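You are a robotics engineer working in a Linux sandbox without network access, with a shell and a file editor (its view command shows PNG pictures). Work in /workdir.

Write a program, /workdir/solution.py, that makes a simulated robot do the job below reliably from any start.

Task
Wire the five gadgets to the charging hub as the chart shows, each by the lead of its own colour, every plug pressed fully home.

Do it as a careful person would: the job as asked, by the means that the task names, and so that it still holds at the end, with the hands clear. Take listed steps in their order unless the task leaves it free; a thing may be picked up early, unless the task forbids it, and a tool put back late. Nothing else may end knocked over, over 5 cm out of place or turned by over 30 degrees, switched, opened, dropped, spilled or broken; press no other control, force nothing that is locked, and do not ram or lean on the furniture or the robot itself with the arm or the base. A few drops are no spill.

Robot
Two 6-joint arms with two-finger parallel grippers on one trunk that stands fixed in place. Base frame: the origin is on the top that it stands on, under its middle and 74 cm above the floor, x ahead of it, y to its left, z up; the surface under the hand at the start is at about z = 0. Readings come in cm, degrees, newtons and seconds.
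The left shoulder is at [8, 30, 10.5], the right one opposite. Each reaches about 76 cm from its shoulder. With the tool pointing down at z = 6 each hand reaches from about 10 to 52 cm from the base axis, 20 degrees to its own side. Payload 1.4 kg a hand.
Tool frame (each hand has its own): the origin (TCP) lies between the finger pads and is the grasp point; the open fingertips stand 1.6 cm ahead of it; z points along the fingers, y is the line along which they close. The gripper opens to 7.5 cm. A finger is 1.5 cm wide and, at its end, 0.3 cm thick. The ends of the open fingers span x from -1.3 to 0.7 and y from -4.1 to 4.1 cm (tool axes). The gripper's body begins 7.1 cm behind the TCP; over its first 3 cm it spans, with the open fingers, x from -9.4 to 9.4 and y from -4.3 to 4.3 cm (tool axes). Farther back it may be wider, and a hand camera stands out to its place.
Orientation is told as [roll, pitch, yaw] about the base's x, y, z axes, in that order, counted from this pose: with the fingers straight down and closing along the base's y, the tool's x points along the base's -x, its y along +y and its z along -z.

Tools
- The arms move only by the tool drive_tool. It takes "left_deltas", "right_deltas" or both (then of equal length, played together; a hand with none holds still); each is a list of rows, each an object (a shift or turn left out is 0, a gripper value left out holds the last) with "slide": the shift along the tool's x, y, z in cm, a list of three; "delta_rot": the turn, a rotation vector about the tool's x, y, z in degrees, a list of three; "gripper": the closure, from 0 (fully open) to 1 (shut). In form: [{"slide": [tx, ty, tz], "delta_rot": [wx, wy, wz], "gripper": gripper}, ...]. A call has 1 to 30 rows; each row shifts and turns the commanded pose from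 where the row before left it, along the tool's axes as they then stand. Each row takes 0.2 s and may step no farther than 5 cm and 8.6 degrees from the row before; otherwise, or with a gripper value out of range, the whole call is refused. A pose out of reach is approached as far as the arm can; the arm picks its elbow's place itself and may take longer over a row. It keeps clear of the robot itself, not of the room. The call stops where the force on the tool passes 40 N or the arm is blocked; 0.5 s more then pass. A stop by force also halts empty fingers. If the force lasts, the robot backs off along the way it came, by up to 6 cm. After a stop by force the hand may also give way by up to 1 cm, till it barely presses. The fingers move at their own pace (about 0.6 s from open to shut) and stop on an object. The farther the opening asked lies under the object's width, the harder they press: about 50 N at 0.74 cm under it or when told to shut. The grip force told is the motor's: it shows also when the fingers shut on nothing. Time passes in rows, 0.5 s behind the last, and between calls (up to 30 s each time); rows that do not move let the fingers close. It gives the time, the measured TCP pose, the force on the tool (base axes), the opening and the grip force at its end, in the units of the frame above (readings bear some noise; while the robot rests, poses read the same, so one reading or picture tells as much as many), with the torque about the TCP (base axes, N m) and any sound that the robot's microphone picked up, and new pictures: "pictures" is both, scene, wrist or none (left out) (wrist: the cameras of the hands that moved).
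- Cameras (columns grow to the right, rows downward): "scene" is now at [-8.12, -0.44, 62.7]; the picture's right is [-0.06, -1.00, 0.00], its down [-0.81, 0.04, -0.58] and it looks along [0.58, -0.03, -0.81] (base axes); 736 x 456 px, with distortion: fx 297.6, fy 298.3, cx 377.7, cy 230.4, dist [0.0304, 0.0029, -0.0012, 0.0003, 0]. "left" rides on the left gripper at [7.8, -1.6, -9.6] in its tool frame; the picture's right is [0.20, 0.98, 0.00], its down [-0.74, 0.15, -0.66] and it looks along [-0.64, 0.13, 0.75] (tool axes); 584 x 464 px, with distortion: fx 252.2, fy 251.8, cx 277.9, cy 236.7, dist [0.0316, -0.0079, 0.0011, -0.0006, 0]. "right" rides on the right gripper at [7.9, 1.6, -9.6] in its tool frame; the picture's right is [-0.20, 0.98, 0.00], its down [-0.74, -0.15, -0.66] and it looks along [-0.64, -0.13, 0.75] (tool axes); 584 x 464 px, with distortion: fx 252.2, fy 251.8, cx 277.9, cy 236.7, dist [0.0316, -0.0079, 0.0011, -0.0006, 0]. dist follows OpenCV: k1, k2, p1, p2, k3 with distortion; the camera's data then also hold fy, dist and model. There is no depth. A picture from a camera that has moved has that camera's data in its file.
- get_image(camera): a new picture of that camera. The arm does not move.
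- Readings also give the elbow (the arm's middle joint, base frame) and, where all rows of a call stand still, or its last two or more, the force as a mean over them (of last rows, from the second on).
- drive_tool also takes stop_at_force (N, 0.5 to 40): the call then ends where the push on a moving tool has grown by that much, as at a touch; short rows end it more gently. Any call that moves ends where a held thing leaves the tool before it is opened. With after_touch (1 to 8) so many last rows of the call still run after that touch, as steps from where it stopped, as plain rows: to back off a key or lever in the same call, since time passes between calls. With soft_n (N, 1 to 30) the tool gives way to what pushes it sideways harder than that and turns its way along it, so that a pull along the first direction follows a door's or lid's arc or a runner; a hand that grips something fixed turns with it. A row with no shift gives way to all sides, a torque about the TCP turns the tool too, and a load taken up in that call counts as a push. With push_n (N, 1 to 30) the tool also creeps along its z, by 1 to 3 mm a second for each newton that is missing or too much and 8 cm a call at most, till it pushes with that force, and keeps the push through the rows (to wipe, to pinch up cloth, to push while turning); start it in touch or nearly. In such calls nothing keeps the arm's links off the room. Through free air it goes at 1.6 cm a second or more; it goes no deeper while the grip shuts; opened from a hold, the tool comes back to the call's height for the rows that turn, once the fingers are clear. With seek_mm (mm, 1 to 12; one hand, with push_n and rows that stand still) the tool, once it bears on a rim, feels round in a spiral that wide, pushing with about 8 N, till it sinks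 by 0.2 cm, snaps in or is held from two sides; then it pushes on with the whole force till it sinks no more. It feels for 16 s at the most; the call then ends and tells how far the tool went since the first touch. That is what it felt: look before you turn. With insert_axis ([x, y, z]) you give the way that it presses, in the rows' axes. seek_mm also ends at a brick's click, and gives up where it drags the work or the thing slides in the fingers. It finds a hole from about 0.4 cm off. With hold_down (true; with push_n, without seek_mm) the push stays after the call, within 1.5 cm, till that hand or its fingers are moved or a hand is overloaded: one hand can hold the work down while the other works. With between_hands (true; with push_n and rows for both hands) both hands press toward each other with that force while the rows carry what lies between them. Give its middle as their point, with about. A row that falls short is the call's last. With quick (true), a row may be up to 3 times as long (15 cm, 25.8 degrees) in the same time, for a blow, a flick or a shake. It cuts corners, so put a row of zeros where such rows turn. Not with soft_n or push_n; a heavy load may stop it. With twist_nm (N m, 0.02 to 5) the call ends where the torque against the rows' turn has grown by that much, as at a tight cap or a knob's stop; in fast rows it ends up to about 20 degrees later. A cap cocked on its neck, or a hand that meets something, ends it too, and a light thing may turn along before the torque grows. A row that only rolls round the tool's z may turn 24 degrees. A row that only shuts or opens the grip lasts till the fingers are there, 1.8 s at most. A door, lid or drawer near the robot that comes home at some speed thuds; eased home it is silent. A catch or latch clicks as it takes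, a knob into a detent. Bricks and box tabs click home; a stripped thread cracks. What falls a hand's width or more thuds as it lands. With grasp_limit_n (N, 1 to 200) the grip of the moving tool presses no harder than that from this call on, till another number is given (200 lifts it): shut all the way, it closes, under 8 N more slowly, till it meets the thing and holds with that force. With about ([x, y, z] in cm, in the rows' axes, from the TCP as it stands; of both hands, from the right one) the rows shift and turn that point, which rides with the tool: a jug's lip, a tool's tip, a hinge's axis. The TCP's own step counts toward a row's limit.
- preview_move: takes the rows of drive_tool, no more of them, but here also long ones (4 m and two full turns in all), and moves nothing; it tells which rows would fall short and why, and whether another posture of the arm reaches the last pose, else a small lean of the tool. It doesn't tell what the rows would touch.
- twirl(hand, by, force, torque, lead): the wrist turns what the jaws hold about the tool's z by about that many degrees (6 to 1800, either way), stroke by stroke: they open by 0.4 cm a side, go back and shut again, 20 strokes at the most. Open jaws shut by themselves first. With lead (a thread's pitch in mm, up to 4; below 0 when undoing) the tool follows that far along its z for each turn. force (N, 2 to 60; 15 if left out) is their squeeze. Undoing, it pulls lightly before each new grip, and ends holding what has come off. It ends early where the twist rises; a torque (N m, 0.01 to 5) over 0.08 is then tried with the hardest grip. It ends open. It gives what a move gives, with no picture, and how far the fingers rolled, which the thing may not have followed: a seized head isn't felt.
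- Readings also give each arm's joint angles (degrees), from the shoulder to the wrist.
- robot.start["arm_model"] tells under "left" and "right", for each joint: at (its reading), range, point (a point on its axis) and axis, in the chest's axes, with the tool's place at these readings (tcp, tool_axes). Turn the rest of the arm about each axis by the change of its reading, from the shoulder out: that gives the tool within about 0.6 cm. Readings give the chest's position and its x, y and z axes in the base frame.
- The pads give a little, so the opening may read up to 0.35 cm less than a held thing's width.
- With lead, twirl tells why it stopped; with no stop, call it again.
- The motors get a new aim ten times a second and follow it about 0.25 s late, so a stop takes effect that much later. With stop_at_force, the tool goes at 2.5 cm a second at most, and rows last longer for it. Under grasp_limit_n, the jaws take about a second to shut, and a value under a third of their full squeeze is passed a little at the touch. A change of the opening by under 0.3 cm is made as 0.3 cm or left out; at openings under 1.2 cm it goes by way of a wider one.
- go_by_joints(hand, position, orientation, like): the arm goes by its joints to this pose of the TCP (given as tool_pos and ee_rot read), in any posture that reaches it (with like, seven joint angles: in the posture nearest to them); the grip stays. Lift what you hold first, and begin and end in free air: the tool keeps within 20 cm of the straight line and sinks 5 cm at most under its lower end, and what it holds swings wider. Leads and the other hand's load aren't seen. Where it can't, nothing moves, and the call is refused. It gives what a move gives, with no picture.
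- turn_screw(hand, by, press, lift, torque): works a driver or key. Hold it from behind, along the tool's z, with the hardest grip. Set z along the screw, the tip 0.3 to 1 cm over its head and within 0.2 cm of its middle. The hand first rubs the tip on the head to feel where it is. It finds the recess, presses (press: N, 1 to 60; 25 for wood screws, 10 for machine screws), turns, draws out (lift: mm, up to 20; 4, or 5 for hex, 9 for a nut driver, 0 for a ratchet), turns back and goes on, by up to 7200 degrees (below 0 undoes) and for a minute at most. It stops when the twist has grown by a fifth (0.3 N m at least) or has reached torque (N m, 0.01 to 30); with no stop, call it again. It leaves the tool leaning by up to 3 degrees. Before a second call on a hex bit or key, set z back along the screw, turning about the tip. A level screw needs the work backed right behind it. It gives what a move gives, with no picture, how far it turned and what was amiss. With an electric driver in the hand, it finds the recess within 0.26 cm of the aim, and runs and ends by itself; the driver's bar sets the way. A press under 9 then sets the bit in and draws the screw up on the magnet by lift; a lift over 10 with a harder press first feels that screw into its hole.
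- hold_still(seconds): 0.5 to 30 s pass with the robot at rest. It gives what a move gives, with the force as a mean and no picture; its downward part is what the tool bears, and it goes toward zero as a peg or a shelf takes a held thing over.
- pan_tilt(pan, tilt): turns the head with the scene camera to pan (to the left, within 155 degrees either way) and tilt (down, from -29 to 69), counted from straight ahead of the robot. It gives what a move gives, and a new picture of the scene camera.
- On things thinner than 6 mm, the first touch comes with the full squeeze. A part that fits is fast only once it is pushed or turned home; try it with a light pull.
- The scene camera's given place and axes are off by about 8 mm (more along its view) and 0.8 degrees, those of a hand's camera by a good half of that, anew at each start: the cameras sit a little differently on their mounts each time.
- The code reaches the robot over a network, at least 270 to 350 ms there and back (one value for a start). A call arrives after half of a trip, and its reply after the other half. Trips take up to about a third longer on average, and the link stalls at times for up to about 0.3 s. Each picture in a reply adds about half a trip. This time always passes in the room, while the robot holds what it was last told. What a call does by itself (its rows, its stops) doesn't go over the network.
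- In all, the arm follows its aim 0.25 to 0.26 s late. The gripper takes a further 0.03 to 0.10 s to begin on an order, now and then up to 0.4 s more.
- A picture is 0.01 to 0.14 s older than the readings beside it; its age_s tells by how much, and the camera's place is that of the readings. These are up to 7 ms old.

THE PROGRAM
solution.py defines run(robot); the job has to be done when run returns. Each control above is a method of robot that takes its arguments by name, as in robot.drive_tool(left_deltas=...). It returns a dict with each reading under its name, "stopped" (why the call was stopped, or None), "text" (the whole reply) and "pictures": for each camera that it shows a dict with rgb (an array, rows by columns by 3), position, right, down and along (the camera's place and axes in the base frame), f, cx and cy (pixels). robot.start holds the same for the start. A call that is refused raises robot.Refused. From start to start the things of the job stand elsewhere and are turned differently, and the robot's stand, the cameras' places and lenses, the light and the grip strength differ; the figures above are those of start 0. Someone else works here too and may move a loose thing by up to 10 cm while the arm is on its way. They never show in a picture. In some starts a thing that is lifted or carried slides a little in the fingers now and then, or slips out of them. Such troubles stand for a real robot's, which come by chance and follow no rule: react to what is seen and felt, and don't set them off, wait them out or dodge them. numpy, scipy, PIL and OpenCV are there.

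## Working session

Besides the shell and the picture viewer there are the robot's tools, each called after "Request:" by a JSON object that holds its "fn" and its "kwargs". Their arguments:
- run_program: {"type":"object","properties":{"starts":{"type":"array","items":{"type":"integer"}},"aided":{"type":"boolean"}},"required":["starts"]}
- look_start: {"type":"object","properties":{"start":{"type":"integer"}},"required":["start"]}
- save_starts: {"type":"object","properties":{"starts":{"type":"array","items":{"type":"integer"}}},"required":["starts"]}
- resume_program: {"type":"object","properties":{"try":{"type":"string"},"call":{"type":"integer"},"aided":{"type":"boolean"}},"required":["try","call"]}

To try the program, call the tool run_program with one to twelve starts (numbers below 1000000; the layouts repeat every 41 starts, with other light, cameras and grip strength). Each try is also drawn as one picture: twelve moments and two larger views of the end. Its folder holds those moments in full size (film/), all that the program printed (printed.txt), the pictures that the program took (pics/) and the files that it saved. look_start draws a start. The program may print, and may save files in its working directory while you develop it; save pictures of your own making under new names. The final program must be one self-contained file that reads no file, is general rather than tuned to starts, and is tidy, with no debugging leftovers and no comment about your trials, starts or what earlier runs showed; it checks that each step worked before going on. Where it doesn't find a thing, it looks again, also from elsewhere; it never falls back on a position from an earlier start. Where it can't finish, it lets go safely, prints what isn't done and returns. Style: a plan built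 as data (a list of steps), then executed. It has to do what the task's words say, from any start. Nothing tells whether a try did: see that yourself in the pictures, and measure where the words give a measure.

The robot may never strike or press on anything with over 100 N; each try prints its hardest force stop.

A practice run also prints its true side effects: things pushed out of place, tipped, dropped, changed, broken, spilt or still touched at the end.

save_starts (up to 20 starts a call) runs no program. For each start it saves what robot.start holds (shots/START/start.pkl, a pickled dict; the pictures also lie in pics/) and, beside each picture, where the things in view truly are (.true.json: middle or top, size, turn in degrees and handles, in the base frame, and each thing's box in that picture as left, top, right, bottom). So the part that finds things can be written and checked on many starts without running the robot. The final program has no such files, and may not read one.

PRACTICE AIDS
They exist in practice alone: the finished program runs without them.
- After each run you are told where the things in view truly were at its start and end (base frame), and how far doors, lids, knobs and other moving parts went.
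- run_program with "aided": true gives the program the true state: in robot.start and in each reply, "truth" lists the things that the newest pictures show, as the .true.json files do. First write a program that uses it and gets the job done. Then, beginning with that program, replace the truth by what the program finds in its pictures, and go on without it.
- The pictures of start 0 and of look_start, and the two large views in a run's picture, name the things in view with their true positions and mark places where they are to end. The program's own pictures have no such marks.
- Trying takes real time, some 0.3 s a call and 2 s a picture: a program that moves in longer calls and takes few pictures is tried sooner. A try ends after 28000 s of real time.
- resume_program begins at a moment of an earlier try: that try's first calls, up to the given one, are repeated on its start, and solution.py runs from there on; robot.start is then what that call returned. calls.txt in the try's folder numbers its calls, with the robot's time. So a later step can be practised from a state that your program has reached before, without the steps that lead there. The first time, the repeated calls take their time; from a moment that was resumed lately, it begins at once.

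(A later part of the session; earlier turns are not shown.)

```bash
cd /workdir && cat parts/p5_motion.py parts/p6_station.py
```

```text
# ---------------------------------------------------------------- moving the arms

PARKED = np.array([0, -55, 60, -5, 0, 0.0])  # folded back, out of the head camera's way
READY = np.array([0, -20, 85, 70, 0, 0.0])
OPENING = 7.5
FRICTION = np.array([0.42, 0.6, 0.7, 0.62, 0.55, 0.52])  # the lead that a joint needs to move at all
LINK_RADII = (4.0, 4.8, 3.6, 4.0)
# The hand as balls (x, y, z, radius) in the tool's axes; a finger's y counts outward from its pad.
FINGER = np.array([(0.7, 0.1, 1.6, 0), (-1.3, 0.1, 1.6, 0), (-2.2, 0.4, -0.5, 0), (-3.6, 0.6, -2.6, 0), (-6, 0.8, -4.8, 0),
                   (0.7, 0, -1.5, 0), (0.7, 1.6, -1.7, 0), (0.7, 3.2, -5, 0), (-3, 3, -6, 0)])
PALM = np.array([(x, y, z, 0) for x in (-9.4, -6, -2.7, 0.6) for y in (-4.3, -1.5, 1.5, 4.3) for z in (-7.1, -10)]
                + [(-4.4, 0, -12, 3.3), (-4.4, 0, -15.5, 3.3), (3.5, 0, -12, 1.2)])
BALL = np.array([v / np.linalg.norm(v) for v in itertools.product((-1, 0, 1), repeat=3) if any(v)])
TRUNK = [(0, 0, 0, 4.5, 4.5, 70)] + [(7, 30 * side, 0, 5.5, 5.5, 15) for side in (1, -1)]


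@dataclass(frozen=True)
class Room:
    """What a moving arm has to keep clear of."""
    boxes: tuple  # (x, y, heading, half depth, half width, height), standing on the table
    wall: float
    floor: float = 0.0
    load: tuple = ()  # balls in the tool's axes for what the hand holds

    def gaps(self, balls, boxes):
        boxes = np.array(boxes, float)
        offset = balls[:, None, :2] - boxes[:, :2]
        cosine, sine = np.cos(np.radians(boxes[:, 2])), np.sin(np.radians(boxes[:, 2]))
        beyond = np.stack([abs(offset[..., 0] * cosine + offset[..., 1] * sine) - boxes[:, 3],
                           abs(offset[..., 1] * cosine - offset[..., 0] * sine) - boxes[:, 4],
                           balls[:, None, 2] - boxes[:, 5]])
        return np.linalg.norm(np.maximum(beyond, 0), axis=0) + np.minimum(beyond.max(0), 0) - balls[:, 3:]

    def clearance(self, arm, q, opening):
        corners, axes = arm.model.links(q)
        hand = np.vstack([(FINGER + [0, opening / 2, 0, 0]) * [1, side, 1, 1] for side in (1, -1)]
                         + [PALM, [*arm.model.mount[0], 1.8], *self.load])
        hand[:, :3] = corners[-1] + (hand[:, :3] + TCP_FROM_WRIST) @ axes.T
        links = np.vstack([np.c_[np.linspace(a, b, count), np.full(count, radius)]
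                           for a, b, radius, count in zip(corners, corners[1:], LINK_RADII, (6, 2, 7, 3))])
        balls = np.vstack([hand, links[3:]])
        own_arm = np.linalg.norm(hand[:, None, :3] - links[:5, :3], axis=2) - hand[:, 3:] - links[:5, 3]
        return min(self.gaps(balls, self.boxes + (TRUNK[0],)).min(), self.gaps(hand, TRUNK[1:]).min(), own_arm.min(),
                   (self.wall - balls[:, 1] - balls[:, 3]).min(), (balls[:, 2] - balls[:, 3]).min() - self.floor)


def joint_line(start, goal, step=3.0):
    count = int(abs(goal - start).max() / step) + 1
    return [start + (goal - start) * k / count for k in range(1, count + 1)]


class Arm:
    """One arm.  Its soft joints trail the command, so it is told a learned lead beyond each goal."""

    def __init__(self, station, hand):
        self.station, self.hand = station, hand
        self.model = ArmModel(hand, station.reply)
        self.told = self.q
        self.lead = {1: FRICTION.copy(), -1: -FRICTION}
        self.parked = False
        self.rest_height = 0.0  # the height of the TCP at which what it holds stands on the table

    @property
    def q(self):
        return read_joints(self.station.reply, self.hand)

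    @property
    def pose(self):
        return self.model.tool(self.q)

    @property
    def opening(self):
        return self.station.reply[self.hand + "_width"]

    @property
    def force(self):
        return np.array(self.station.reply[self.hand + "_wrist_force"])

    def solids(self, q, opening):
        """Convex solids that cover the arm in a picture."""
        corners, axes = self.model.links(q)
        tcp = corners[-1] + axes @ TCP_FROM_WRIST
        hand = [(FINGER[:, :3] + [0, opening / 2, 0]) * [1, side, 1] for side in (1, -1)] + [block(-9.4, 0.9, 9.4, -10, -5.6)]
        return [tcp + part @ axes.T for part in hand] + [
            np.vstack([a + radius * BALL, b + radius * BALL])
            for a, b, radius in zip([corners[0] * [1, 1, 0], *corners], [*corners, tcp - 13 * axes[:, 2]], (6, *LINK_RADII, 4))]

    def rows_through(self, commands, step):
        """Rows of at most this step that lead through these joint commands, and the command after each."""
        fine = [self.told]
        for command in commands:
            fine += joint_line(fine[-1], command, 0.3 * min(step, 3))
        poses = [forward(self.hand, q) for q in fine]

        def row(i, j):
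            return {"slide": (poses[i][1].T @ (poses[j][0] - poses[i][0])).tolist(),
                    "delta_rot": turn_vector(poses[i][1].T @ poses[j][1]).tolist()}

        rows, last = [], 0
        for k in range(1, len(fine)):
            ahead = row(last, min(k + 1, len(fine) - 1))
            if k == len(fine) - 1 or max(np.linalg.norm(ahead["slide"]), np.linalg.norm(ahead["delta_rot"]) / 1.75) > step:
                rows.append((row(last, k), fine[k]))
                last = k
        return rows

    def drive(self, commands, step=4.5, opening=None, still=0, look=False, **options):
        """Plays joint commands.  Returns False if the touch that the options ask for ended the move."""
        rows = self.rows_through(commands, step)
        rows += [({}, rows[-1][1] if rows else self.told)] * max(still + look, not rows)
        if opening is not None:
            rows[0] = {**rows[0][0], "gripper": float(np.clip(1 - opening / OPENING, 0, 1))}, rows[0][1]
        while rows:
            batch, rows = rows[:30], rows[30:]
            reply = self.station.call("drive_tool", **{self.hand + "_deltas": [row for row, _ in batch]},
                                      pictures="wrist" if look and not rows else "none", **options)
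            self.told = batch[-1][1]
            note(self.hand[0], len(batch), np.round(self.pose[0], 2), np.round(self.told - self.q, 1), self.force, self.opening)  #DEV
            if reply["stopped"] or "as far as the arm can" in reply["text"]:
                self.told = self.q
                if "stop_at_force" in options and reply["stopped"]:
                    return False
                raise Trouble(f"the {self.hand} arm stopped: {reply['stopped'] or 'it fell short'}")
        return True

    def grip(self, opening):
        self.drive([], opening=opening)
        self.rest_height = self.pose[0][2]

    def look(self):
        """What the hand's camera shows now, and the pixels that the hand itself hides."""
        pictures = self.station.reply.get("pictures") or {}
        if self.hand not in pictures:
            pictures = self.station.robot.get_image(camera=self.hand)["pictures"]
        view = View(pictures[self.hand], self.model.camera(self.q))
        return view, covered(view, self.solids(self.q, self.opening)[:3], 3)

    def follow(self, path, push=None, **options):
        """Goes along a path of joint readings, with the lead that each joint's way of moving needs.

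        The push is a force that the tool is to exert meanwhile, and the point of the tool where it acts.
        """
        commands, last, way = [], self.q, np.zeros(6)
        for q in path:
            way = np.where(abs(q - last) > 0.06, np.sign(q - last), way)
            last = np.where(abs(q - last) > 0.06, q, last)
            commands.append(q + self.lead[1] * (1 + way) / 2 + self.lead[-1] * (1 - way) / 2
                            + (self.model.lead_for_force(q, *push) if push else 0))
        arrived = self.drive(commands, **options)
        if arrived and not push:
            surprise = np.clip(path[-1] - self.q, -0.6, 0.6)
            for sign in (1, -1):
                self.lead[sign] = np.clip(self.lead[sign] + surprise * np.where(way == sign, 0.7, 0.3), -2.5, 2.5)
        return arrived

    def exerted(self, direction, point):
        """The force along a direction that the joints' lag behind their command stands for."""
        unit = self.model.lead_for_force(self.q, direction, point)
        return (self.told - self.q - (self.lead[1] + self.lead[-1]) / 2) @ unit / (unit @ unit)

    def straight(self, goal, start=None, step=1.0):
        """The joint path of a straight move to a pose, or None if it leaves the arm's reach."""
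        start = start or self.pose
        twist = turn_vector(start[1].T @ goal[1])
        count = int(max(np.linalg.norm(goal[0] - start[0]), np.linalg.norm(twist) / 3) / step) + 1
        path = [self.model.joints(start[0] + (goal[0] - start[0]) * k / count, start[1] @ turn(twist * k / count))
                for k in range(1, count + 1)]
        return None if any(q is None for q in path) else path

    def move(self, position, axes=None, **options):
        path = self.straight((position, self.pose[1] if axes is None else axes))
        if path is None:
            raise Trouble(f"the {self.hand} arm cannot reach that far")
        return self.follow(path, **options)

    def settle(self, position, axes, within=0.08, **options):
        """Moves to a pose and corrects what the friction leaves."""
        for _ in range(3):
            self.move(position, axes, **options)
            if np.linalg.norm(self.pose[0] - position) < within:
                break

    def is_clear(self, path, room, margin, opening=None):
        opening = self.opening if opening is None else opening
        return path is not None and all(room.clearance(self, q, opening) > margin for q in path[::-1])

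    def route(self, start, goal, room, opening):
        """A joint path that keeps clear of the room: direct, by way of raised poses, or by a detour."""
        margin = min(1.5, *(room.clearance(self, q, opening) - 0.2 for q in (start, goal)))

        def raised(q):
            position, axes = self.model.tool(q)
            lifts = [self.model.joints(position + rise * UP, axes) for rise in (14, 8, 4)]
            return [[]] + [[lift] for lift in lifts if lift is not None][:1] + [[np.r_[q[0], READY[1:]]]]

        chance = np.random.default_rng(0)
        detours = ([chance.uniform([-70, -35, 60, 30, -30, -60], [70, 20, 120, 80, 30, 60])] for _ in range(60))
        for stops in itertools.chain((a + b for a in raised(start) for b in raised(goal)), detours):
            stops = [start, *stops, goal]
            path = [q for a, b in zip(stops, stops[1:]) for q in joint_line(a, b)]
            if self.is_clear(path, room, margin, opening):
                return path
        raise Trouble(f"the {self.hand} arm has no free way")

    def level_route(self, start, goal, room, opening, rises):
        """A path of straight moves that keeps what the hand holds level and low, or None."""
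        ends = [self.model.joints(*pose) for pose in (start, goal)]
        if any(q is None for q in ends):
            return None
        margin = min(0.6, *(room.clearance(self, q, opening) - 0.15 for q in ends))
        asides = [np.array([x, y, 0.0]) for x, y in ((0, 0), (-4, 0), (-9, 0), (-15, 0), (7, 0), (0, 7), (0, -7))]
        ways = [[start, (start[0] + a + rise * UP, start[1]), (goal[0] + b + rise * UP, goal[1]), goal]
                for rise in rises for a in asides for b in asides[:4]]
        for stops in sorted(ways, key=lambda way: sum(np.linalg.norm(b[0] - a[0]) for a, b in zip(way, way[1:]))):
            legs = [self.straight(b, a) for a, b in zip(stops, stops[1:])]
            if all(self.is_clear(leg, room, margin, opening) for leg in legs):
                return sum(legs, [])
        return None

    def reaches(self, poses, room, margin, opening):
        joints = [self.model.joints(*pose) for pose in poses]
        return all(q is not None for q in joints) and self.is_clear(joints, room, margin, opening)

    def travel(self, goal, room, opening=None, **options):
        """Goes to these joint readings through free air."""
        self.station.other(self).park(room)
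        if self.parked:
            self.drive([READY])
            self.parked = False
        self.follow(self.route(self.q, goal, room, max(self.opening, opening or 0)), opening=opening, **options)

    def fold(self):
        """Goes from near READY to PARKED.

        On that way the wrist passes over the arm's base, which it can only do from an exactly known command.
        """
        position, axes = forward(self.hand, READY)
        orientation = Rotation.from_matrix(axes @ DOWN).as_euler("xyz", degrees=True)
        self.station.call("go_by_joints", hand=self.hand, position=position.tolist(), orientation=orientation.tolist())
        self.told = READY
        self.drive([PARKED])
        self.parked = True

    def park(self, room):
        if not self.parked:
            self.drive(self.route(self.q, READY, room, self.opening))
            self.fold()

# ---------------------------------------------------------------- the robot and what it knows

# Calibration poses: (swing from the hub's bearing, reach, height, heading against the swing, tilt).
TOUR = [(0, 26, 27, 0, 30), (-25, 32, 23, 35, 28), (0, 38, 23, 0, 22), (20, 33, 23, -35, 28), (10, 26, 20, -15, 35),
        (18, 24, 11, -45, 38), (0, 23, 9, 0, 42), (0, 23, 14, 0, 12), (-22, 24, 11, 45, 38), (-12, 28, 21, -15, 35),
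        (8, 30, 31, 15, 48)]


class Station:
    def __init__(self, robot):
        self.robot, self.reply = robot, robot.start
        self.arms = [Arm(self, hand) for hand in SIDE]
        self.head = HeadModel()
        self.sounds = []
        self.hub, self.wall, self.ports = None, None, None
        self.gadgets = {}  # colour -> pose
        self.measured = set()  # the gadgets whose pose was read off their lettering
        self.plugged = set()  # (colour, end), where the end is "hub" or "gadget"
        self.identified = []  # (colour, end, place) of plugs that the fingers have told apart
        self.scene = None

    def call(self, name, **arguments):
        try:
            self.reply = getattr(self.robot, name)(**arguments)
        except self.robot.Refused as refusal:
            raise Trouble(f"the robot refused {name}: {refusal}") from refusal
        self.sounds += re.findall(r"snap|pop|thud", " ".join(re.findall(r"heard: (.*)", self.reply["text"])))
        return self.reply

    def other(self, arm):
        return self.arms[arm is self.arms[0]]

    def room(self, without=(), grow=0.0, **options):
        """The obstacles as they stand now, but for the gadgets of these colours."""
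        rail = rail_x(self.hub)
        boxes = [(*self.hub, HUB.depth / 2 + grow, HUB.width / 2 + grow, HUB.height + grow),
                 (rail + 0.5, self.hub[1], 0, 0.5 + grow, 50, RAIL_HEIGHT + grow),
                 (rail + 29, self.hub[1], 0, 5, 150, 100)]
        boxes += [(rail + front + 10, self.hub[1] - 4, 0, 10 + grow, 23 + grow, top) for front, top in ((4, 14), (9, 24), (14, 42))]
        boxes += [(*pose, GADGETS[colour].depth / 2 + grow, GADGETS[colour].width / 2 + grow, GADGETS[colour].height + grow)
                  for colour, pose in self.gadgets.items() if colour not in without]
        return Room(tuple(boxes), self.wall - grow, **options)

    def head_view(self, pan, tilt):
        picture = self.call("pan_tilt", pan=float(pan), tilt=float(tilt))["pictures"]["scene"]
        return View(picture, self.head.camera(picture))

    def pan_to_hub(self):
        return bearing([self.hub[0] - 4, self.hub[1] - 4])

    def fold_arms(self):
        """Lifts both hands straight out from between the things and parks them."""
        for arm in self.arms:
            arm.drive([arm.q + [0, -20, 5, 0, 0, 0], READY])
            arm.fold()

    def find_hub(self):
        for pan in (self.reply["head pan, tilt"][0], 15, 45, -15):
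            view = self.head_view(pan, 55)
            shares = colour_shares(view, view.on_level(view.lens[:2, 2], 0)[0], 30)
            self.hub = find_body(view, evidence(shares, "dark"), HUB, (35, 60), (-25, 65))
            if self.hub is not None:
                self.wall = find_wall(view, shares, self.hub)
                return
        raise Trouble("the hub is nowhere to be seen")

    def read_chart(self):
        for swing, tilt in ((0, 30), (-12, 22), (12, 35)):
            view = self.head_view(self.pan_to_hub() + swing, tilt)
            self.ports = read_chart(view, colour_shares(view, self.hub, 30), self.hub)
            if self.ports:
                return
        raise Trouble("the chart cannot be read")

    def look_round(self, swing=0, tilt=55):
        """A head view, the pixels that the robot hides in it, and its colours."""
        view = self.head_view(self.pan_to_hub() + swing, tilt)
        robot = [drum(4.5, 0, 25), *(solid for arm in self.arms for solid in arm.solids(arm.q, arm.opening))]
        return view, covered(view, robot, 1), colour_shares(view, self.hub - [15, 0, 0], 25)

    def survey(self):
        """Parks the arms and finds the gadgets with the head camera."""
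        for arm in self.arms:
            arm.park(self.room())
        snap(self)  #DEV
        for swing, tilt in ((0, 55), (-20, 48), (20, 48)):
            self.scene = view, hidden, shares = self.look_round(swing, tilt)
            found = {colour: find_gadget(view, shares, colour, self.hub) for colour in GADGETS}
            if all(pose is not None for pose in found.values()):
                break
        self.gadgets.update({colour: pose for colour, pose in found.items() if pose is not None})
        self.measured = set()
        for colour, pose in self.gadgets.items():
            nearer = [placed(solid, place) for other, place in self.gadgets.items() if place[0] < pose[0] - 4
                      for solid in GADGETS[other].solids]
            pose, fit = locate(view, hidden | covered(view, nearer), GADGETS[colour], pose)
            note("  gadget", colour, pose, round(fit, 2), self.gadgets[colour] - pose)  #DEV
            if fit > 0.45:
                self.gadgets[colour] = pose
                self.measured.add(colour)

    def calibrate(self):
        """Shows each hand's camera the scene from many postures and fits the arms' errors to the pictures."""
        self.survey()
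        room = self.room(grow=2.5, floor=2.5)
        pictures = [self.head_view(self.pan_to_hub() + swing, tilt).picture for swing, tilt in ((-20, 57), (0, 35), (15, 55))]
        shots = [(self.head, picture, picture) for picture in pictures]
        for arm in self.arms:
            toward = np.clip(bearing(self.hub - arm_base(arm.hand)), -48, 48)
            for swing, reach, height, heading, tilt in TOUR:
                place = arm_base(arm.hand) * [1, 1, 0] + reach * along(toward + swing)
                goals = [arm.model.joints(place + (height + rise) * UP, aim(toward + swing + heading, tilt))
                         for rise in (0, 5, 10)]
                goals = [q for q in goals if q is not None and room.clearance(arm, q, OPENING) > 1.5]
                if goals:
                    arm.travel(goals[0], room, look=True)
                    shots.append((arm.model, arm.q, arm.look()[0].picture))
            arm.park(room)
        agreeing = calibrate(shots)
        note("calibrated", agreeing, *(m.errors for m in (self.head, *(a.model for a in self.arms))))  #DEV
        for arm in self.arms:
            if sum(count > 40 for count, shot in zip(agreeing, shots) if shot[0] is arm.model) < 5:
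                raise Trouble(f"too few pictures of the {arm.hand} hand agree")
        views = [View(picture, model.camera(at)) for model, at, picture in shots]
        looks = [(view, np.zeros(view.rgb.shape[:2], bool)) for view in views if view.position[2] > 22]
        shift, fit = face_shift(looks, HUB_TOP, self.hub, 6, 4)
        note("hub", self.hub + shift, shift, fit)  #DEV
        if fit < 0.25:
            raise Trouble("the hub's lettering cannot be made out")
        self.hub, self.wall = self.hub + shift, self.wall + shift[1]

    def socket(self, colour, end):
        """The body that takes this end of a lead, its pose, and the socket's place."""
        if end == "hub":
            body, pose, offset = HUB, self.hub, PORT_OFFSETS[self.ports[colour]]
        else:
            body, pose, offset = GADGETS[colour], self.gadgets[colour], 0
        return body, pose, placed(np.array([-body.depth / 2, offset, SOCKET_HEIGHT]), pose)
```

```bash
cd /workdir && cat parts/p7_gadgets.py parts/p9_run.py
```

```text
# ---------------------------------------------------------------- standing the gadgets against the rail

# From the hub outward on either side: each gadget, and how far from the hub's middle it may stand.
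ROWS = {1: (("blue", 20.0), ("red", 30.5)), -1: (("white", 21.0), ("yellow", 30.5), ("green", 40.5))}
# How each is taken: the height of the TCP, the thickness between the fingers, and whether from above.
HOLDS = {"red": (6.4, 6.0, True), "blue": (13.3, 0.7, True), "white": (8.9, 6.5, True),
         "yellow": (7.4, 6.2, False), "green": (7.4, 6.6, False)}
LIFT = 1.8
PUSH_TILT = 45
FINGER_FRONT = np.array([-1.3, 0, 1.6])
FINGER_HEEL = np.array([0.7, 0, 1.6])


def slots(station):
    """A place at the rail for each gadget: within its lead's reach and as near as can be to where it stands."""
    places = {}
    for side, row in ROWS.items():
        edge = HUB.width / 2 + 1.2
        for colour, farthest in row:
            body = GADGETS[colour]
            out = np.clip(side * (station.gadgets[colour][1] - station.hub[1]), edge + 0.7 + body.width / 2, farthest)
            places[colour] = np.array([rail_x(station.hub) - body.depth / 2, station.hub[1] + side * out, 0])
            edge = out + body.width / 2
    return places


def stands_at(pose, slot):
    return abs(pose[0] - slot[0]) < 0.4 and abs(pose[1] - slot[1]) < 0.7 and abs(pose[2]) < 2.5


def outline_points(body, pose, heights=(0, 5.8)):
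    corners = body_hull(body, pose)[[0, 2, 6, 4]]
    return np.vstack([np.linspace(a, b, 5, endpoint=False) + z * UP
                      for a, b in zip(corners, np.roll(corners, -1, 0)) for z in heights])


def room_for(station, colour, pose):
    """The gap that a gadget would have to the other gadgets and the hub at this pose."""
    points = outline_points(GADGETS[colour], pose)
    room = station.room(without=[colour])
    return room.gaps(np.c_[points, np.zeros(len(points))], room.boxes[:1] + room.boxes[2:]).min()


def tool_at(pose, hold, rise=0.0):
    """The tool's pose for a hold, which is given in the frame of a thing at this pose."""
    return placed(hold[0], pose) + rise * UP, rz(pose[2]) @ hold[1]


def drawn_back(pose, by):
    return pose[0] - by * pose[1][:, 2], pose[1]


def gadget_holds(colour):
    height, _, from_above = HOLDS[colour]
    if from_above:
        return [(height * UP - 0.015 * tilt * along(heading), aim(heading, tilt))
                for tilt in (0, 15, 30, 42) for heading in (90, -90)]
    return [(height * UP - along(heading), aim(heading, 65))
            for heading in (0, 15, -15, 30, -30, 45, -45, 60, -60, 75, -75, 90, -90)]


def plan_carry(station, colour, goal):
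    """An arm and a hold with which a gadget can be carried to this pose, or None."""
    pose, body = station.gadgets[colour], GADGETS[colour]
    room = station.room(without=[colour])
    for hold, arm in itertools.product(gadget_holds(colour), station.arms):
        ends = [tool_at(place, hold) for place in (pose, goal)]
        if arm.reaches([drawn_back(end, by) for end in ends for by in (0, 3, 6, 9)], room, 0.3, OPENING):
            points = (outline_points(body, (0, 0, 0), (0, 5.8, min(body.height, 12))) - hold[0]) @ hold[1]
            loaded = replace(room, load=tuple(np.c_[points, np.zeros(len(points))]))
            path = arm.level_route(tool_at(pose, hold, LIFT), tool_at(goal, hold, LIFT), loaded, HOLDS[colour][1],
                                   (0, RAIL_HEIGHT))
            if path:
                return arm, hold, path
    return None


def check_gadget(arm, colour, pose):
    """Makes sure with the hand's camera that a gadget still stands there; gives its place as seen."""
    view, hidden = arm.look()
    values = evidence(colour_shares(view, pose, 20), colour) * ~hidden
    outline, solids = Outline(view, values), GADGETS[colour].solids
    place, total = best_fit(lambda p: sum(outline.total(placed(solid, (*p, pose[2]))) for solid in solids), pose[:2], (0.7, 0.7))
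    seen = (covered(view, [placed(solid, pose) for solid in solids]) & ~hidden).sum()
    note("check_gadget", colour, place - pose[:2], round(total / seen, 2))  #DEV
    if total < 0.3 * seen or distance(place, pose) > 2.0:
        raise Trouble(f"the {GADGETS[colour].name} is no longer where it was")
    return np.array([*place, pose[2]])


def carry_gadget(station, colour, goal, arm, hold, path):
    pose, thickness = station.gadgets[colour], HOLDS[colour][1]
    opening = min(OPENING, thickness + 3)
    taken = tool_at(pose, hold)
    arm.travel(arm.model.joints(*drawn_back(taken, 9)), station.room(), opening=opening, look=True)
    seen = check_gadget(arm, colour, pose)
    if colour not in station.measured:
        across = taken[1][:, 1]
        taken = taken[0] + across * ((seen - pose) @ across), taken[1]
    arm.settle(*drawn_back(taken, 5), within=0.15)
    arm.move(*taken, step=1.0)
    arm.grip(0)
    if abs(arm.opening - thickness) > 0.7:
        raise Trouble(f"the {GADGETS[colour].name} was missed")
    middle = (5 * UP - hold[0]) @ hold[1]
    weight = 2.0
    for _ in range(3):
        arm.move(taken[0] + LIFT * UP, taken[1], push=(weight * UP, middle), step=1.0)
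        weight = np.clip(arm.exerted(UP, middle), 0, 14)
        note("weight", weight, arm.pose[0] - taken[0])  #DEV
    arm.follow(path, push=(weight * UP, middle), step=1.5)
    if arm.opening < thickness - 0.8:
        raise Trouble(f"the {GADGETS[colour].name} has slipped")
    put = tool_at(goal, hold)
    arm.move(*put, push=(0 * UP, middle), step=0.6)
    arm.grip(opening)
    station.gadgets[colour] = goal
    arm.move(*drawn_back(put, 9), step=2.5)


def pushing_pose(x, y, rise=0.0):
    """The tool's pose with the front of its fingertips at this place."""
    axes = aim(0, PUSH_TILT)
    return np.array([x, y, 2.7 + rise]) - axes @ FINGER_FRONT, axes


def plan_push(station, colour, slot):
    """An arm that can push a gadget straight back into its slot, and the x to begin at, or None."""
    pose, body = station.gadgets[colour], GADGETS[colour]
    if abs(pose[1] - slot[1]) > 0.7 or abs(pose[2]) > 18 or pose[0] > slot[0] + 1:
        return None
    if min(room_for(station, colour, place) for place in np.linspace(pose, slot, 6)) < -0.3:
        return None
    start, end = body_hull(body, pose)[:, 0].min() - 2, slot[0] - body.depth / 2
    poses = [pushing_pose(start - 1, slot[1], 5), *(pushing_pose(x, slot[1]) for x in np.linspace(start, end, 4))]
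    for arm in sorted(station.arms, key=lambda arm: distance(arm_base(arm.hand), slot)):
        if arm.reaches(poses, station.room(without=[colour]), 0.1, 4.5):
            return arm, start
    return None


def push_gadget(station, colour, slot, arm, start):
    """Pushes a gadget with two fingertips till its back lies flat against the rail."""
    body = GADGETS[colour]
    above = pushing_pose(start - 1, slot[1], 5)
    arm.travel(arm.model.joints(*above), station.room(), opening=min(body.width - 2.6, 6.5), look=True)
    check_gadget(arm, colour, station.gadgets[colour])
    arm.move(*pushing_pose(start, slot[1]))
    end = pushing_pose(slot[0] - body.depth / 2 + 0.5, slot[1])
    arm.move(*end, push=(0 * UP, FINGER_FRONT), step=0.8)
    arm.move(*end, push=(9 * along(0), FINGER_FRONT), still=2)
    note("pushed", arm.pose[0] - end[0], arm.exerted(along(0), FINGER_FRONT))  #DEV
    station.gadgets[colour] = slot
    arm.follow(arm.straight(pushing_pose(slot[0] - body.depth / 2 - 4, slot[1], 1))
               + [arm.model.joints(*pushing_pose(slot[0] - body.depth / 2 - 5, slot[1], 4))])


def move_one_gadget(station, places):
    """Does the simplest move that brings a gadget nearer to its slot.  Gives False if there is none."""
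    waiting = [colour for colour in places if not stands_at(station.gadgets[colour], places[colour])]
    for colour in waiting:
        plan = plan_push(station, colour, places[colour])
        if plan:
            note("PUSH", colour, station.gadgets[colour], places[colour], plan[0].hand)  #DEV
            push_gadget(station, colour, places[colour], *plan)
            return True
    goals = [(colour, places[colour] - [gap, 0, 0]) for gap in (1.0, 4.0) for colour in waiting]
    goals += [(colour, places[colour] - [gap, 0, 0]) for gap in (11.0, 15.0) for colour in waiting]
    for colour, goal in goals:
        pose = station.gadgets[colour]
        if room_for(station, colour, goal) > 0.2 and (abs(pose[1] - goal[1]) > 0.7 or abs(pose[2]) > 18 or pose[0] > goal[0] + 5):
            plan = plan_carry(station, colour, goal)
            if plan:
                note("CARRY", colour, pose, goal, plan[0].hand, plan[1][0], plan[1][1][:, 2], len(plan[2]))  #DEV
                carry_gadget(station, colour, goal, *plan)
                return True
    return False


def stand_gadgets(station):
    """Stands every gadget square against the rail, so that the rail takes the push of its plug."""
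    for _ in range(4):
        station.survey()
        if len(station.gadgets) < len(GADGETS):
            raise Trouble("a gadget is nowhere to be seen")
        places = slots(station)
        note("slots", places)  #DEV
        if all(stands_at(station.gadgets[colour], place) for colour, place in places.items()):
            return
        for _ in range(12):
            if not move_one_gadget(station, places):
                break
    raise Trouble("the gadgets do not stand against the rail")


# ---------------------------------------------------------------- the plan

@dataclass(frozen=True)
class Step:
    title: str
    action: object
    arguments: tuple = ()


def let_go(station):
    """Sets down whatever a hand holds and lifts the hand clear."""
    for arm in station.arms:
        if not arm.parked:
            position, axes = arm.pose
            try:
                if station.reply[arm.hand + "_gripper_force"] > 5 and arm.opening > 0.4:
                    arm.move(position * [1, 1, 0] + arm.rest_height * UP, axes, step=1.0)
                arm.grip(min(arm.opening + 1.6, OPENING))
                position, axes = arm.pose
                for goal in ((position + 7 * UP, axes), drawn_back((position, axes), 9), (position - [6, 0, -2], axes)):
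                    path = arm.straight(goal)
                    if arm.is_clear(path, station.room(floor=-5), min(0, station.room(floor=-5).clearance(arm, arm.q, arm.opening)) - 0.1):
                        arm.follow(path, step=2.0)
                        break
            except Trouble as trouble:
                note("let_go", trouble)  #DEV
                continue


def wiring_plan(station):
    """The leads nearest to the sockets come first, and of each the end with the shorter way."""
    plugs = {colour: free_plugs(station, colour, station.scene) for colour in GADGETS}
    plan = []
    for colour in sorted(plugs, key=lambda colour: -max((pose[0] for pose in plugs[colour].values()), default=0)):
        ways = {end: distance(pose, station.socket(colour, end)[2]) for end, pose in plugs[colour].items()}
        for end in sorted(ENDS, key=lambda end: ways.get(end, 100)):
            target = f"port {station.ports[colour]}" if end == "hub" else f"the {GADGETS[colour].name}"
            plan.append(Step(f"plug the {colour} lead into {target}", connect, (colour, end)))
    return plan


def execute(station, plan, rounds):
    """Runs the steps; one that fails is tried again after the others.  Gives those that stay undone."""
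    for _ in range(rounds):
        failed = []
        for step in plan:
            try:
                note("STEP", step.title)  #DEV
                step.action(station, *step.arguments)
            except Trouble as trouble:
                note("TROUBLE", trouble)  #DEV
                let_go(station)
                failed.append(step)
        plan = failed
    return plan


def finish(station):
    execute(station, [Step("stand the gadgets against the rail", stand_gadgets)], 2)
    for step in execute(station, wiring_plan(station), 2):
        print("Not done:", step.title)
    station.survey()


def run(robot):
    station = Station(robot)
    station.fold_arms()
    station.find_hub()
    station.read_chart()
    station.calibrate()
    finish(station)
```

```bash
cd /workdir && cat parts/p8_plugs.py; cat devhead.py lg.py res.sh build.py dbg.py
```

```text
# ---------------------------------------------------------------- plugging in

ENDS = ("hub", "gadget")
PLUG_TILT = 42
HOVER = 6.5
CARRY = 3.5
STAND_OFF = 6.0
PRESSES = (4, 8, 12, 16, 20, 24, 28)
AIM_OFFSETS = ((0, 0), (0, 0.15), (0, -0.15), (0.15, 0), (-0.15, 0))


def plug_shape(colour, end):
    return PLUGS["wide" if end == "hub" else GADGETS[colour].socket]


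def plug_hold(heading=0, tilt=PLUG_TILT):
    """The tool's pose in a lying plug's frame, with the fingertips on the table beside its handle."""
    axes = aim(heading, tilt)
    return -1.35 * along(0) - (0.9 - 0.006 * tilt) * along(heading) - axes @ FINGER_HEEL, axes


def fixed_solids(station):
    """The hub, the gadgets and the plugs that are already in."""
    return [body_hull(HUB, station.hub), *(body_hull(GADGETS[colour], pose) for colour, pose in station.gadgets.items()),
            *(station.socket(*plug)[2] + block(-4.0, 0, 2.0, -0.7, 0.7) for plug in station.plugged)]


def free_plugs(station, colour, scene):
    """The poses of a lead's loose plugs in a head view, by their ends."""
    view, hidden, shares = scene
    ends = [end for end in ENDS if (colour, end) not in station.plugged]
    found = find_plugs(view, shares, colour, plug_shape(colour, ends[-1]), hidden | covered(view, fixed_solids(station), 1),
                       (0, rail_x(station.hub)), (station.hub[1] - 52, station.wall), 0.2, 5)
    note("  plugs", colour, [(s.pose.round(1).tolist(), round(float(s.quality), 2), round(float(s.breadth), 2)) for s in found])  #DEV
    found = [sighting for sighting in found if sighting.quality > 0.35][:len(ends)]
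    found.sort(key=lambda sighting: -sighting.breadth)
    if len(found) < len(ends):
        ends = ends[::-1] if found and found[0].breadth < 1.5 else ends
    for known_colour, known_end, place in station.identified:
        for sighting, end in zip(found, ends):
            if known_colour == colour and distance(sighting.pose, place) < 1.5 and end != known_end:
                ends = ends[::-1]
                break
    return {end: sighting.pose for end, sighting in zip(ends, found)}


def clutter(station, colour, points):
    """How much of anything but this lead lies at these points of the table."""
    view, hidden, shares = station.scene
    others = np.max([shares[name] for name in TINTS if name != colour], 0)
    return view.sample(points + 0.3 * UP, np.maximum(others, hidden.astype(np.float32)), outside=1).max(-1)


def facing(socket, heading, held, gap, across=0.0, rise=0.0):
    """The tool's pose that holds the front of a plug's handle this far before a socket."""
    axes = rz(heading) @ held[1].T
    return socket + rz(heading) @ [-gap, across, rise] - axes @ held[0], axes


def held_as_planned(shape):
    place, axes = plug_hold()
    return (shape.height / 2 * UP - place) @ axes, axes.T


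def viewpoints(station, colour, end, held):
    """Poses from which the hand's camera sees both the socket and, against another colour, the plug."""
    body, pose, socket = station.socket(colour, end)
    inward = np.sign(station.hub[1] - pose[1])
    offsets = (0.0,) if end == "hub" else (inward * (body.width / 2 + 1.8), -inward * (body.width / 2 + 1.8))
    return [facing(socket, pose[2], held, STAND_OFF, across, 1.0) for across in offsets]


def can_take(arm, pose, hold, room, slack=0):
    return arm.reaches([tool_at(pose + [0, 0, twist], hold, rise) for twist in {-slack, slack} for rise in (0, HOVER)],
                       room, 0.2, 3.5)


def arms_for_socket(station, colour, end):
    _, pose, socket = station.socket(colour, end)
    held = held_as_planned(plug_shape(colour, end))
    poses = [facing(socket, pose[2], held, gap) for gap in (0.5, STAND_OFF)] + viewpoints(station, colour, end, held)[:1]
    return [arm for arm in sorted(station.arms, key=lambda arm: distance(arm_base(arm.hand), socket))
            if arm.reaches(poses, station.room(), -0.3, 2.0)]


def take_plug(station, arm, colour, end, pose, hold):
    """Looks at a lying plug from close by and grips it.  Gives the pose it had."""
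    shape = plug_shape(colour, end)
    arm.travel(arm.model.joints(*tool_at(pose, hold, HOVER)), station.room(), opening=shape.width + 1.5, look=True)
    view, hidden = arm.look()
    middle = placed(np.array([-1.35, 0, 0]), pose)
    found = find_plugs(view, colour_shares(view, middle, 14), colour, shape, hidden | covered(view, fixed_solids(station)),
                       (middle[0] - 4.5, middle[0] + 4.5), (middle[1] - 4.5, middle[1] + 4.5), 0.1, 3)
    note("close look", pose, [(np.round(s.pose - pose, 2).tolist(), round(float(s.quality), 2), round(float(s.breadth), 2)) for s in found])  #DEV
    found = [s for s in found if s.quality > 0.3 and distance(s.middle, middle) < 1.5 and abs(wrap(s.pose[2] - pose[2])) < 25]
    if not found:
        raise Trouble(f"the {colour} plug is no longer where it was")
    pose = found[0].pose
    arm.settle(*tool_at(pose, hold, 1.6), within=0.12, step=2.0)
    arm.move(*tool_at(pose, hold, -0.25), push=(0 * UP, FINGER_HEEL), step=0.7)
    note("down", arm.pose[0] - tool_at(pose, hold)[0], arm.force)  #DEV
    arm.grip(0)
    note("width", arm.opening, shape.width)  #DEV
    if abs(arm.opening + 0.1 - shape.width) > 0.2:
        other = ENDS[end == ENDS[0]]
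        if abs(arm.opening + 0.1 - plug_shape(colour, other).width) < 0.15:
            station.identified.append((colour, other, pose))
        raise Trouble(f"the fingers did not close on the {colour} plug for the {end}")
    return pose


def put_plug_down(arm, pose, hold, shape):
    arm.move(*tool_at(pose, hold, 0.1), step=1.0)
    arm.grip(shape.width + 1.5)
    arm.move(*tool_at(pose, hold, HOVER), step=2.0)


def plan_relay(station, colour, end, pose):
    """A way to lay a plug where an arm that reaches its socket can take it from behind."""
    room, socket = station.room(floor=-5), station.socket(colour, end)[2]
    other = (colour, ENDS[end == ENDS[0]])
    grips = [(arm, hold) for tilt in (PLUG_TILT, 20, 0) for heading in (0, 180) for arm in station.arms
             for hold in [plug_hold(heading, tilt)] if can_take(arm, pose, hold, room, 4)]
    goals = np.array(list(itertools.product(np.arange(12, station.hub[0] - 11, 3), pose[1] + np.arange(-36, 37, 3),
                                            np.arange(-75, 76, 15))))
    beside = np.array([(x, y, 0) for x in (-3.2, -2, -0.8, 0.4) for y in (-1.8, -0.6, 0.6, 1.8)])
    cost = (0.6 * np.hypot(*(goals - pose).T[:2]) + 0.6 * np.hypot(*(goals - socket).T[:2]) + 0.08 * abs(goals[:, 2])
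            + 0.04 * abs(wrap(goals[:, 2] - pose[2]))
            + 40 * clutter(station, colour, np.array([placed(beside, goal) for goal in goals])))
    if other in station.plugged:
        cost += 3 * np.maximum(np.hypot(*(goals - station.socket(*other)[2]).T[:2]) - 22, 0)
    takers = arms_for_socket(station, colour, end)
    for goal in goals[np.argsort(cost)]:
        behind = goal - 5 * np.r_[along(goal[2])[:2], 0]
        if any(can_take(arm, goal, plug_hold(), room, 15) for arm in takers):
            for arm, hold in grips:
                if can_take(arm, goal, hold, room) and can_take(arm, behind, hold, room):
                    if arm.level_route(tool_at(pose, hold, CARRY), tool_at(behind, hold, 2), room, 2.0, (0,)):
                        return arm, hold, behind, goal
    raise Trouble(f"no arm can bring the {colour} plug within reach")


def carry_plug(station, arm, goal):
    position, axes = arm.pose
    lifted = position + max(CARRY + 1.7 - position[2], 0) * UP, axes
    path = arm.level_route(lifted, goal, station.room(), arm.opening, (0, 4))
    if path is None:
        raise Trouble(f"the {arm.hand} arm has no low way for the plug")
    arm.follow((arm.straight(lifted) or []) + path, step=2.5, look=True)


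def relay(station, colour, end, pose):
    arm, hold, behind, goal = plan_relay(station, colour, end, pose)
    note("RELAY", colour, end, pose, goal, arm.hand, hold[1][:, 2])  #DEV
    take_plug(station, arm, colour, end, pose, hold)
    carry_plug(station, arm, tool_at(behind, hold, 2))
    arm.move(*tool_at(goal, hold, 1.2), step=1.5)
    put_plug_down(arm, goal, hold, plug_shape(colour, end))


def sight(station, arm, colour, end, held):
    """Measures the socket and the plug in the hand from one picture."""
    body, pose, socket = station.socket(colour, end)
    shape = plug_shape(colour, end)
    if abs(arm.opening + 0.1 - shape.width) > 0.25:
        raise Trouble(f"the {colour} plug has slipped")
    view, hidden = arm.look()
    position, axes = arm.pose
    (place, plug_axes), fit = find_held(view, colour_shares(view, socket - [10, 0, 0], 12), colour, shape,
                                        (position + axes @ held[0], axes @ held[1]))
    if fit < 0.4:
        raise Trouble(f"the {colour} plug sits askew in the fingers")
    plug = place + block(-3.6, 0, shape.width, -0.6, 0.6) @ plug_axes.T
    shift, fit = face_shift([(view, hidden | covered(view, [plug]))], body.face, pose, 1.2, 0.7)
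    note("face", shift, round(float(fit), 2))  #DEV
    if fit < 0.4:
        raise Trouble(f"the {body.name} is no longer where it was")
    return socket + shift, ((place - position) @ axes, axes.T @ plug_axes)


def press_home(station, arm, socket, heading, held, shape):
    """Slides the tip into the socket and presses harder and harder till the plug snaps in."""
    def gap():
        position, axes = arm.pose
        note("  tip", (position + axes @ held[0] - socket) @ rz(heading), round(arm.exerted(along(heading), held[0]), 1), arm.force)  #DEV
        return (socket - position - axes @ held[0]) @ along(heading)

    def press(at, force):
        arm.move(*facing(socket, heading, held, at), push=(force * along(heading), held[0]), step=1.0, still=1)

    arm.move(*facing(socket, heading, held, shape.tip + 2.0), step=2.0)
    arm.move(*facing(socket, heading, held, shape.tip + 1.0), step=0.8)
    arm.settle(*facing(socket, heading, held, shape.tip + 0.4), within=0.06, step=0.5)
    gap()
    snaps = station.sounds.count("snap")
    arm.move(*facing(socket, heading, held, shape.tip - 0.45), push=(0 * UP, held[0]), step=0.3, still=1)
    for force in PRESSES:
        press(np.clip(gap() + 0.03 * force - 0.15, 0, shape.tip), force)
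        if station.sounds.count("snap") > snaps:
            note("SNAPPED", force)  #DEV
            press(np.clip(gap() + 0.03 * force, -0.3, shape.tip), 3)
            gap()
            arm.look()  #DEV
            return True
    gap()
    arm.look()  #DEV
    press(shape.tip - 0.3, 2)
    arm.move(*facing(socket, heading, held, shape.tip + 2.0), step=1.0)
    return False


def insert(station, arm, colour, end):
    shape, heading = plug_shape(colour, end), station.socket(colour, end)[1][2]
    held = held_as_planned(shape)
    for across, rise in AIM_OFFSETS:
        carry_plug(station, arm, viewpoints(station, colour, end, held)[0])
        socket, held = sight(station, arm, colour, end, held)
        if press_home(station, arm, socket + rz(heading) @ [0, across, rise], heading, held, shape):
            station.plugged.add((colour, end))
            arm.grip(shape.width + 1.4)
            position, axes = arm.pose
            arm.follow(arm.straight((position + 3 * UP - 0.5 * along(heading), axes)), step=1.5)
            arm.move(position + 6 * UP - 4 * along(heading), axes)
            return
    raise Trouble(f"the {colour} plug does not go into the {end}")


def connect(station, colour, end):
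    """Plugs one end of a lead into its socket."""
    for _ in range(4):
        station.survey()
        pose = free_plugs(station, colour, station.scene).get(end)
        if pose is None:
            raise Trouble(f"the {colour} plug for the {end} is nowhere to be seen")
        takers = [arm for arm in arms_for_socket(station, colour, end)
                  if can_take(arm, pose, plug_hold(), station.room(floor=-5), 4)]
        if takers:
            note("TAKE", colour, end, pose, takers[0].hand)  #DEV
            take_plug(station, takers[0], colour, end, pose, plug_hold())
            return insert(station, takers[0], colour, end)
        relay(station, colour, end, pose)
    raise Trouble(f"the {colour} plug does not stay where it is laid")
import pickle as _pickle, time as _time
_log = None
def note(*a):
    global _log
    if _log is None: _log = open('log.txt', 'w')
    np.set_printoptions(precision=2, suppress=True, linewidth=200)
    print(*a, file=_log, flush=True)
class Recorder:
    def __init__(s, robot):
        s._r = robot; s.start = robot.start; s.Refused = robot.Refused; s.n = 0; s.f = open('calls.pkl', 'wb'); _pickle.dump(('start', {}, s.start), s.f)
    def __getattr__(s, name):
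        def f(**k):
            r = getattr(s._r, name)(**k); s.n += 1; _pickle.dump((name, k, r), s.f); s.f.flush()
            t = [l for l in r['text'].split('\n') if not l.startswith(('left_', 'right_', 'chest', 'head', 't:', 'left joints', 'right joints', 'taken'))]
            note(f'#{s.n} t={r.get("t")}', name if name != 'drive_tool' else '', *list(r.get('pictures') or {}), *(['##', t] if t else []))
            return r
        return f
_PLAIN = ('hub', 'wall', 'ports', 'gadgets', 'measured', 'plugged', 'sounds', 'identified')
def snap(st):
    if not isinstance(st.robot, Recorder): return
    d = {k: getattr(st, k) for k in _PLAIN if hasattr(st, k)}; d['head'] = st.head.errors
    d['arms'] = [dict(errors=a.model.errors, mount=a.model.mount, told=a.told, lead=a.lead, parked=a.parked) for a in st.arms]
    _pickle.dump(d, open(f'state{st.robot.n}.pkl', 'wb')); note('SNAP', st.robot.n)
def restore(st, path):
    d = _pickle.load(open(path, 'rb'))
    for k in _PLAIN:
        if k in d: setattr(st, k, d[k])
    st.head.errors = d['head']
    for a, e in zip(st.arms, d['arms']):
        a.model.errors, a.model.mount, a.told, a.lead, a.parked = e['errors'], e['mount'], e['told'], e['lead'], e['parked']
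    if isinstance(st.robot, Recorder): st.robot.n = int(re.findall(r'state(\d+)', path)[0])
    return st
def resumed(robot, path):
    st = Station.__new__(Station); s0 = robot.start
    first = _pickle.load(open('/workdir/runs/011_start54/calls.pkl', 'rb'))[2]
    class R: start = dict(s0, pictures=first['pictures'])
    Station.__init__(st, R); st.robot = robot; st.reply = s0
    return restore(st, path)
import sys,re,glob
"lg.py run [from to]: without numbers only the events; with numbers every line of these calls"
r=sorted(glob.glob('/workdir/runs/'+sys.argv[1]))[-1]; n=0; t=''
for l in open(r+'/log.txt'):
    m=re.match(r'#(\d+) t=(\S+)',l)
    if m: n=int(m[1]); t=m[2] if m[2]!='None' else t
    if len(sys.argv)>2:
        if int(sys.argv[2])<=n<=int(sys.argv[3]) and not (m and len(l.split())==2): print(n,l.rstrip()[:200])
    elif not (m and '##' not in l) and not re.match(r'[lr] \d|  ',l): print(n,t,re.sub(r'array|np.float64| +(?= )','',l.rstrip())[:230])
#!/bin/bash
# res.sh run call [code]: solution.py that goes on from a saved state
cat > /workdir/x.py <<EOT
def run(robot):
    station = resumed(robot, '/workdir/runs/$1/state$2.pkl')
    ${3:-finish(station)}
EOT
cd /workdir && python3 build.py x.py && python3 -c "import prog"
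import glob,sys,re
src=''.join(open(f).read() for f in sorted(glob.glob('/workdir/parts/p*.py')))
clean=''.join(l for l in src.splitlines(True) if not l.rstrip().endswith('#DEV'))
open('/workdir/final.py','w').write(clean.rstrip()+'\n')
dev=src+'\n'+open('/workdir/devhead.py').read()
open('/workdir/prog.py','w').write(dev)
if len(sys.argv)>1:
    extra=open(sys.argv[1]).read() if sys.argv[1].endswith('.py') else ''
    open('/workdir/solution.py','w').write(clean.rstrip()+'\n' if sys.argv[1]=='final' else dev+'\n'+extra+'\n_run=run\ndef run(robot):\n    try: _run(Recorder(robot))\n    except Exception as e:\n        import traceback; note(traceback.format_exc()); print("CRASH", repr(e)[:150])\n')
from prog import *; from ds import *; from mont import mont
import glob,os
np.set_printoptions(precision=2,suppress=True,linewidth=200)
class Replay:
    "station at a given call of a recorded run"
    def __init__(s,run):
        s.run=sorted(glob.glob('/workdir/runs/'+run))[-1]; s.C=calls(s.run)
        s.snaps=sorted(int(re.findall(r'state(\d+)',f)[0]) for f in glob.glob(s.run+'/state*.pkl'))
        first=[int(m[1]) for l in open(s.run+'/log.txt') if (m:=re.match(r'#(\d+) ',l))][0]; s.off=first-1
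    def reply(s,n):
        r={}
        for c in s.C[:n-s.off+1]: r.update(c[2]); r['pictures']=c[2].get('pictures')
        return r
    def at(s,n):
        class R: start=s.reply(n); Refused=Exception
        k=max(x for x in s.snaps if x<=n); return resumed(R,f'{s.run}/state{k}.pkl')
    def pics(s): return [(i+s.off,c) for i,x in enumerate(s.C) for c in (x[2].get('pictures') or {}) if i]
    def img(s,n):
        (c,p),=s.C[n-s.off][2]['pictures'].items(); im=p['rgb'][...,::-1]
        return np.ascontiguousarray(im if c=='scene' else im[::-1,::-1])
    def look(s,n):
        st=s.at(n); (c,p),=st.reply['pictures'].items()
        if c=='scene': return st,None,View(p,st.head.camera(p)),None
        arm=st.arms[c=='right']; return (st,arm,*arm.look())
def gray(x): return np.dstack([np.clip(x*255,0,255).astype(np.uint8)]*3)
def flip(x): return np.ascontiguousarray(x[::-1,::-1])
```

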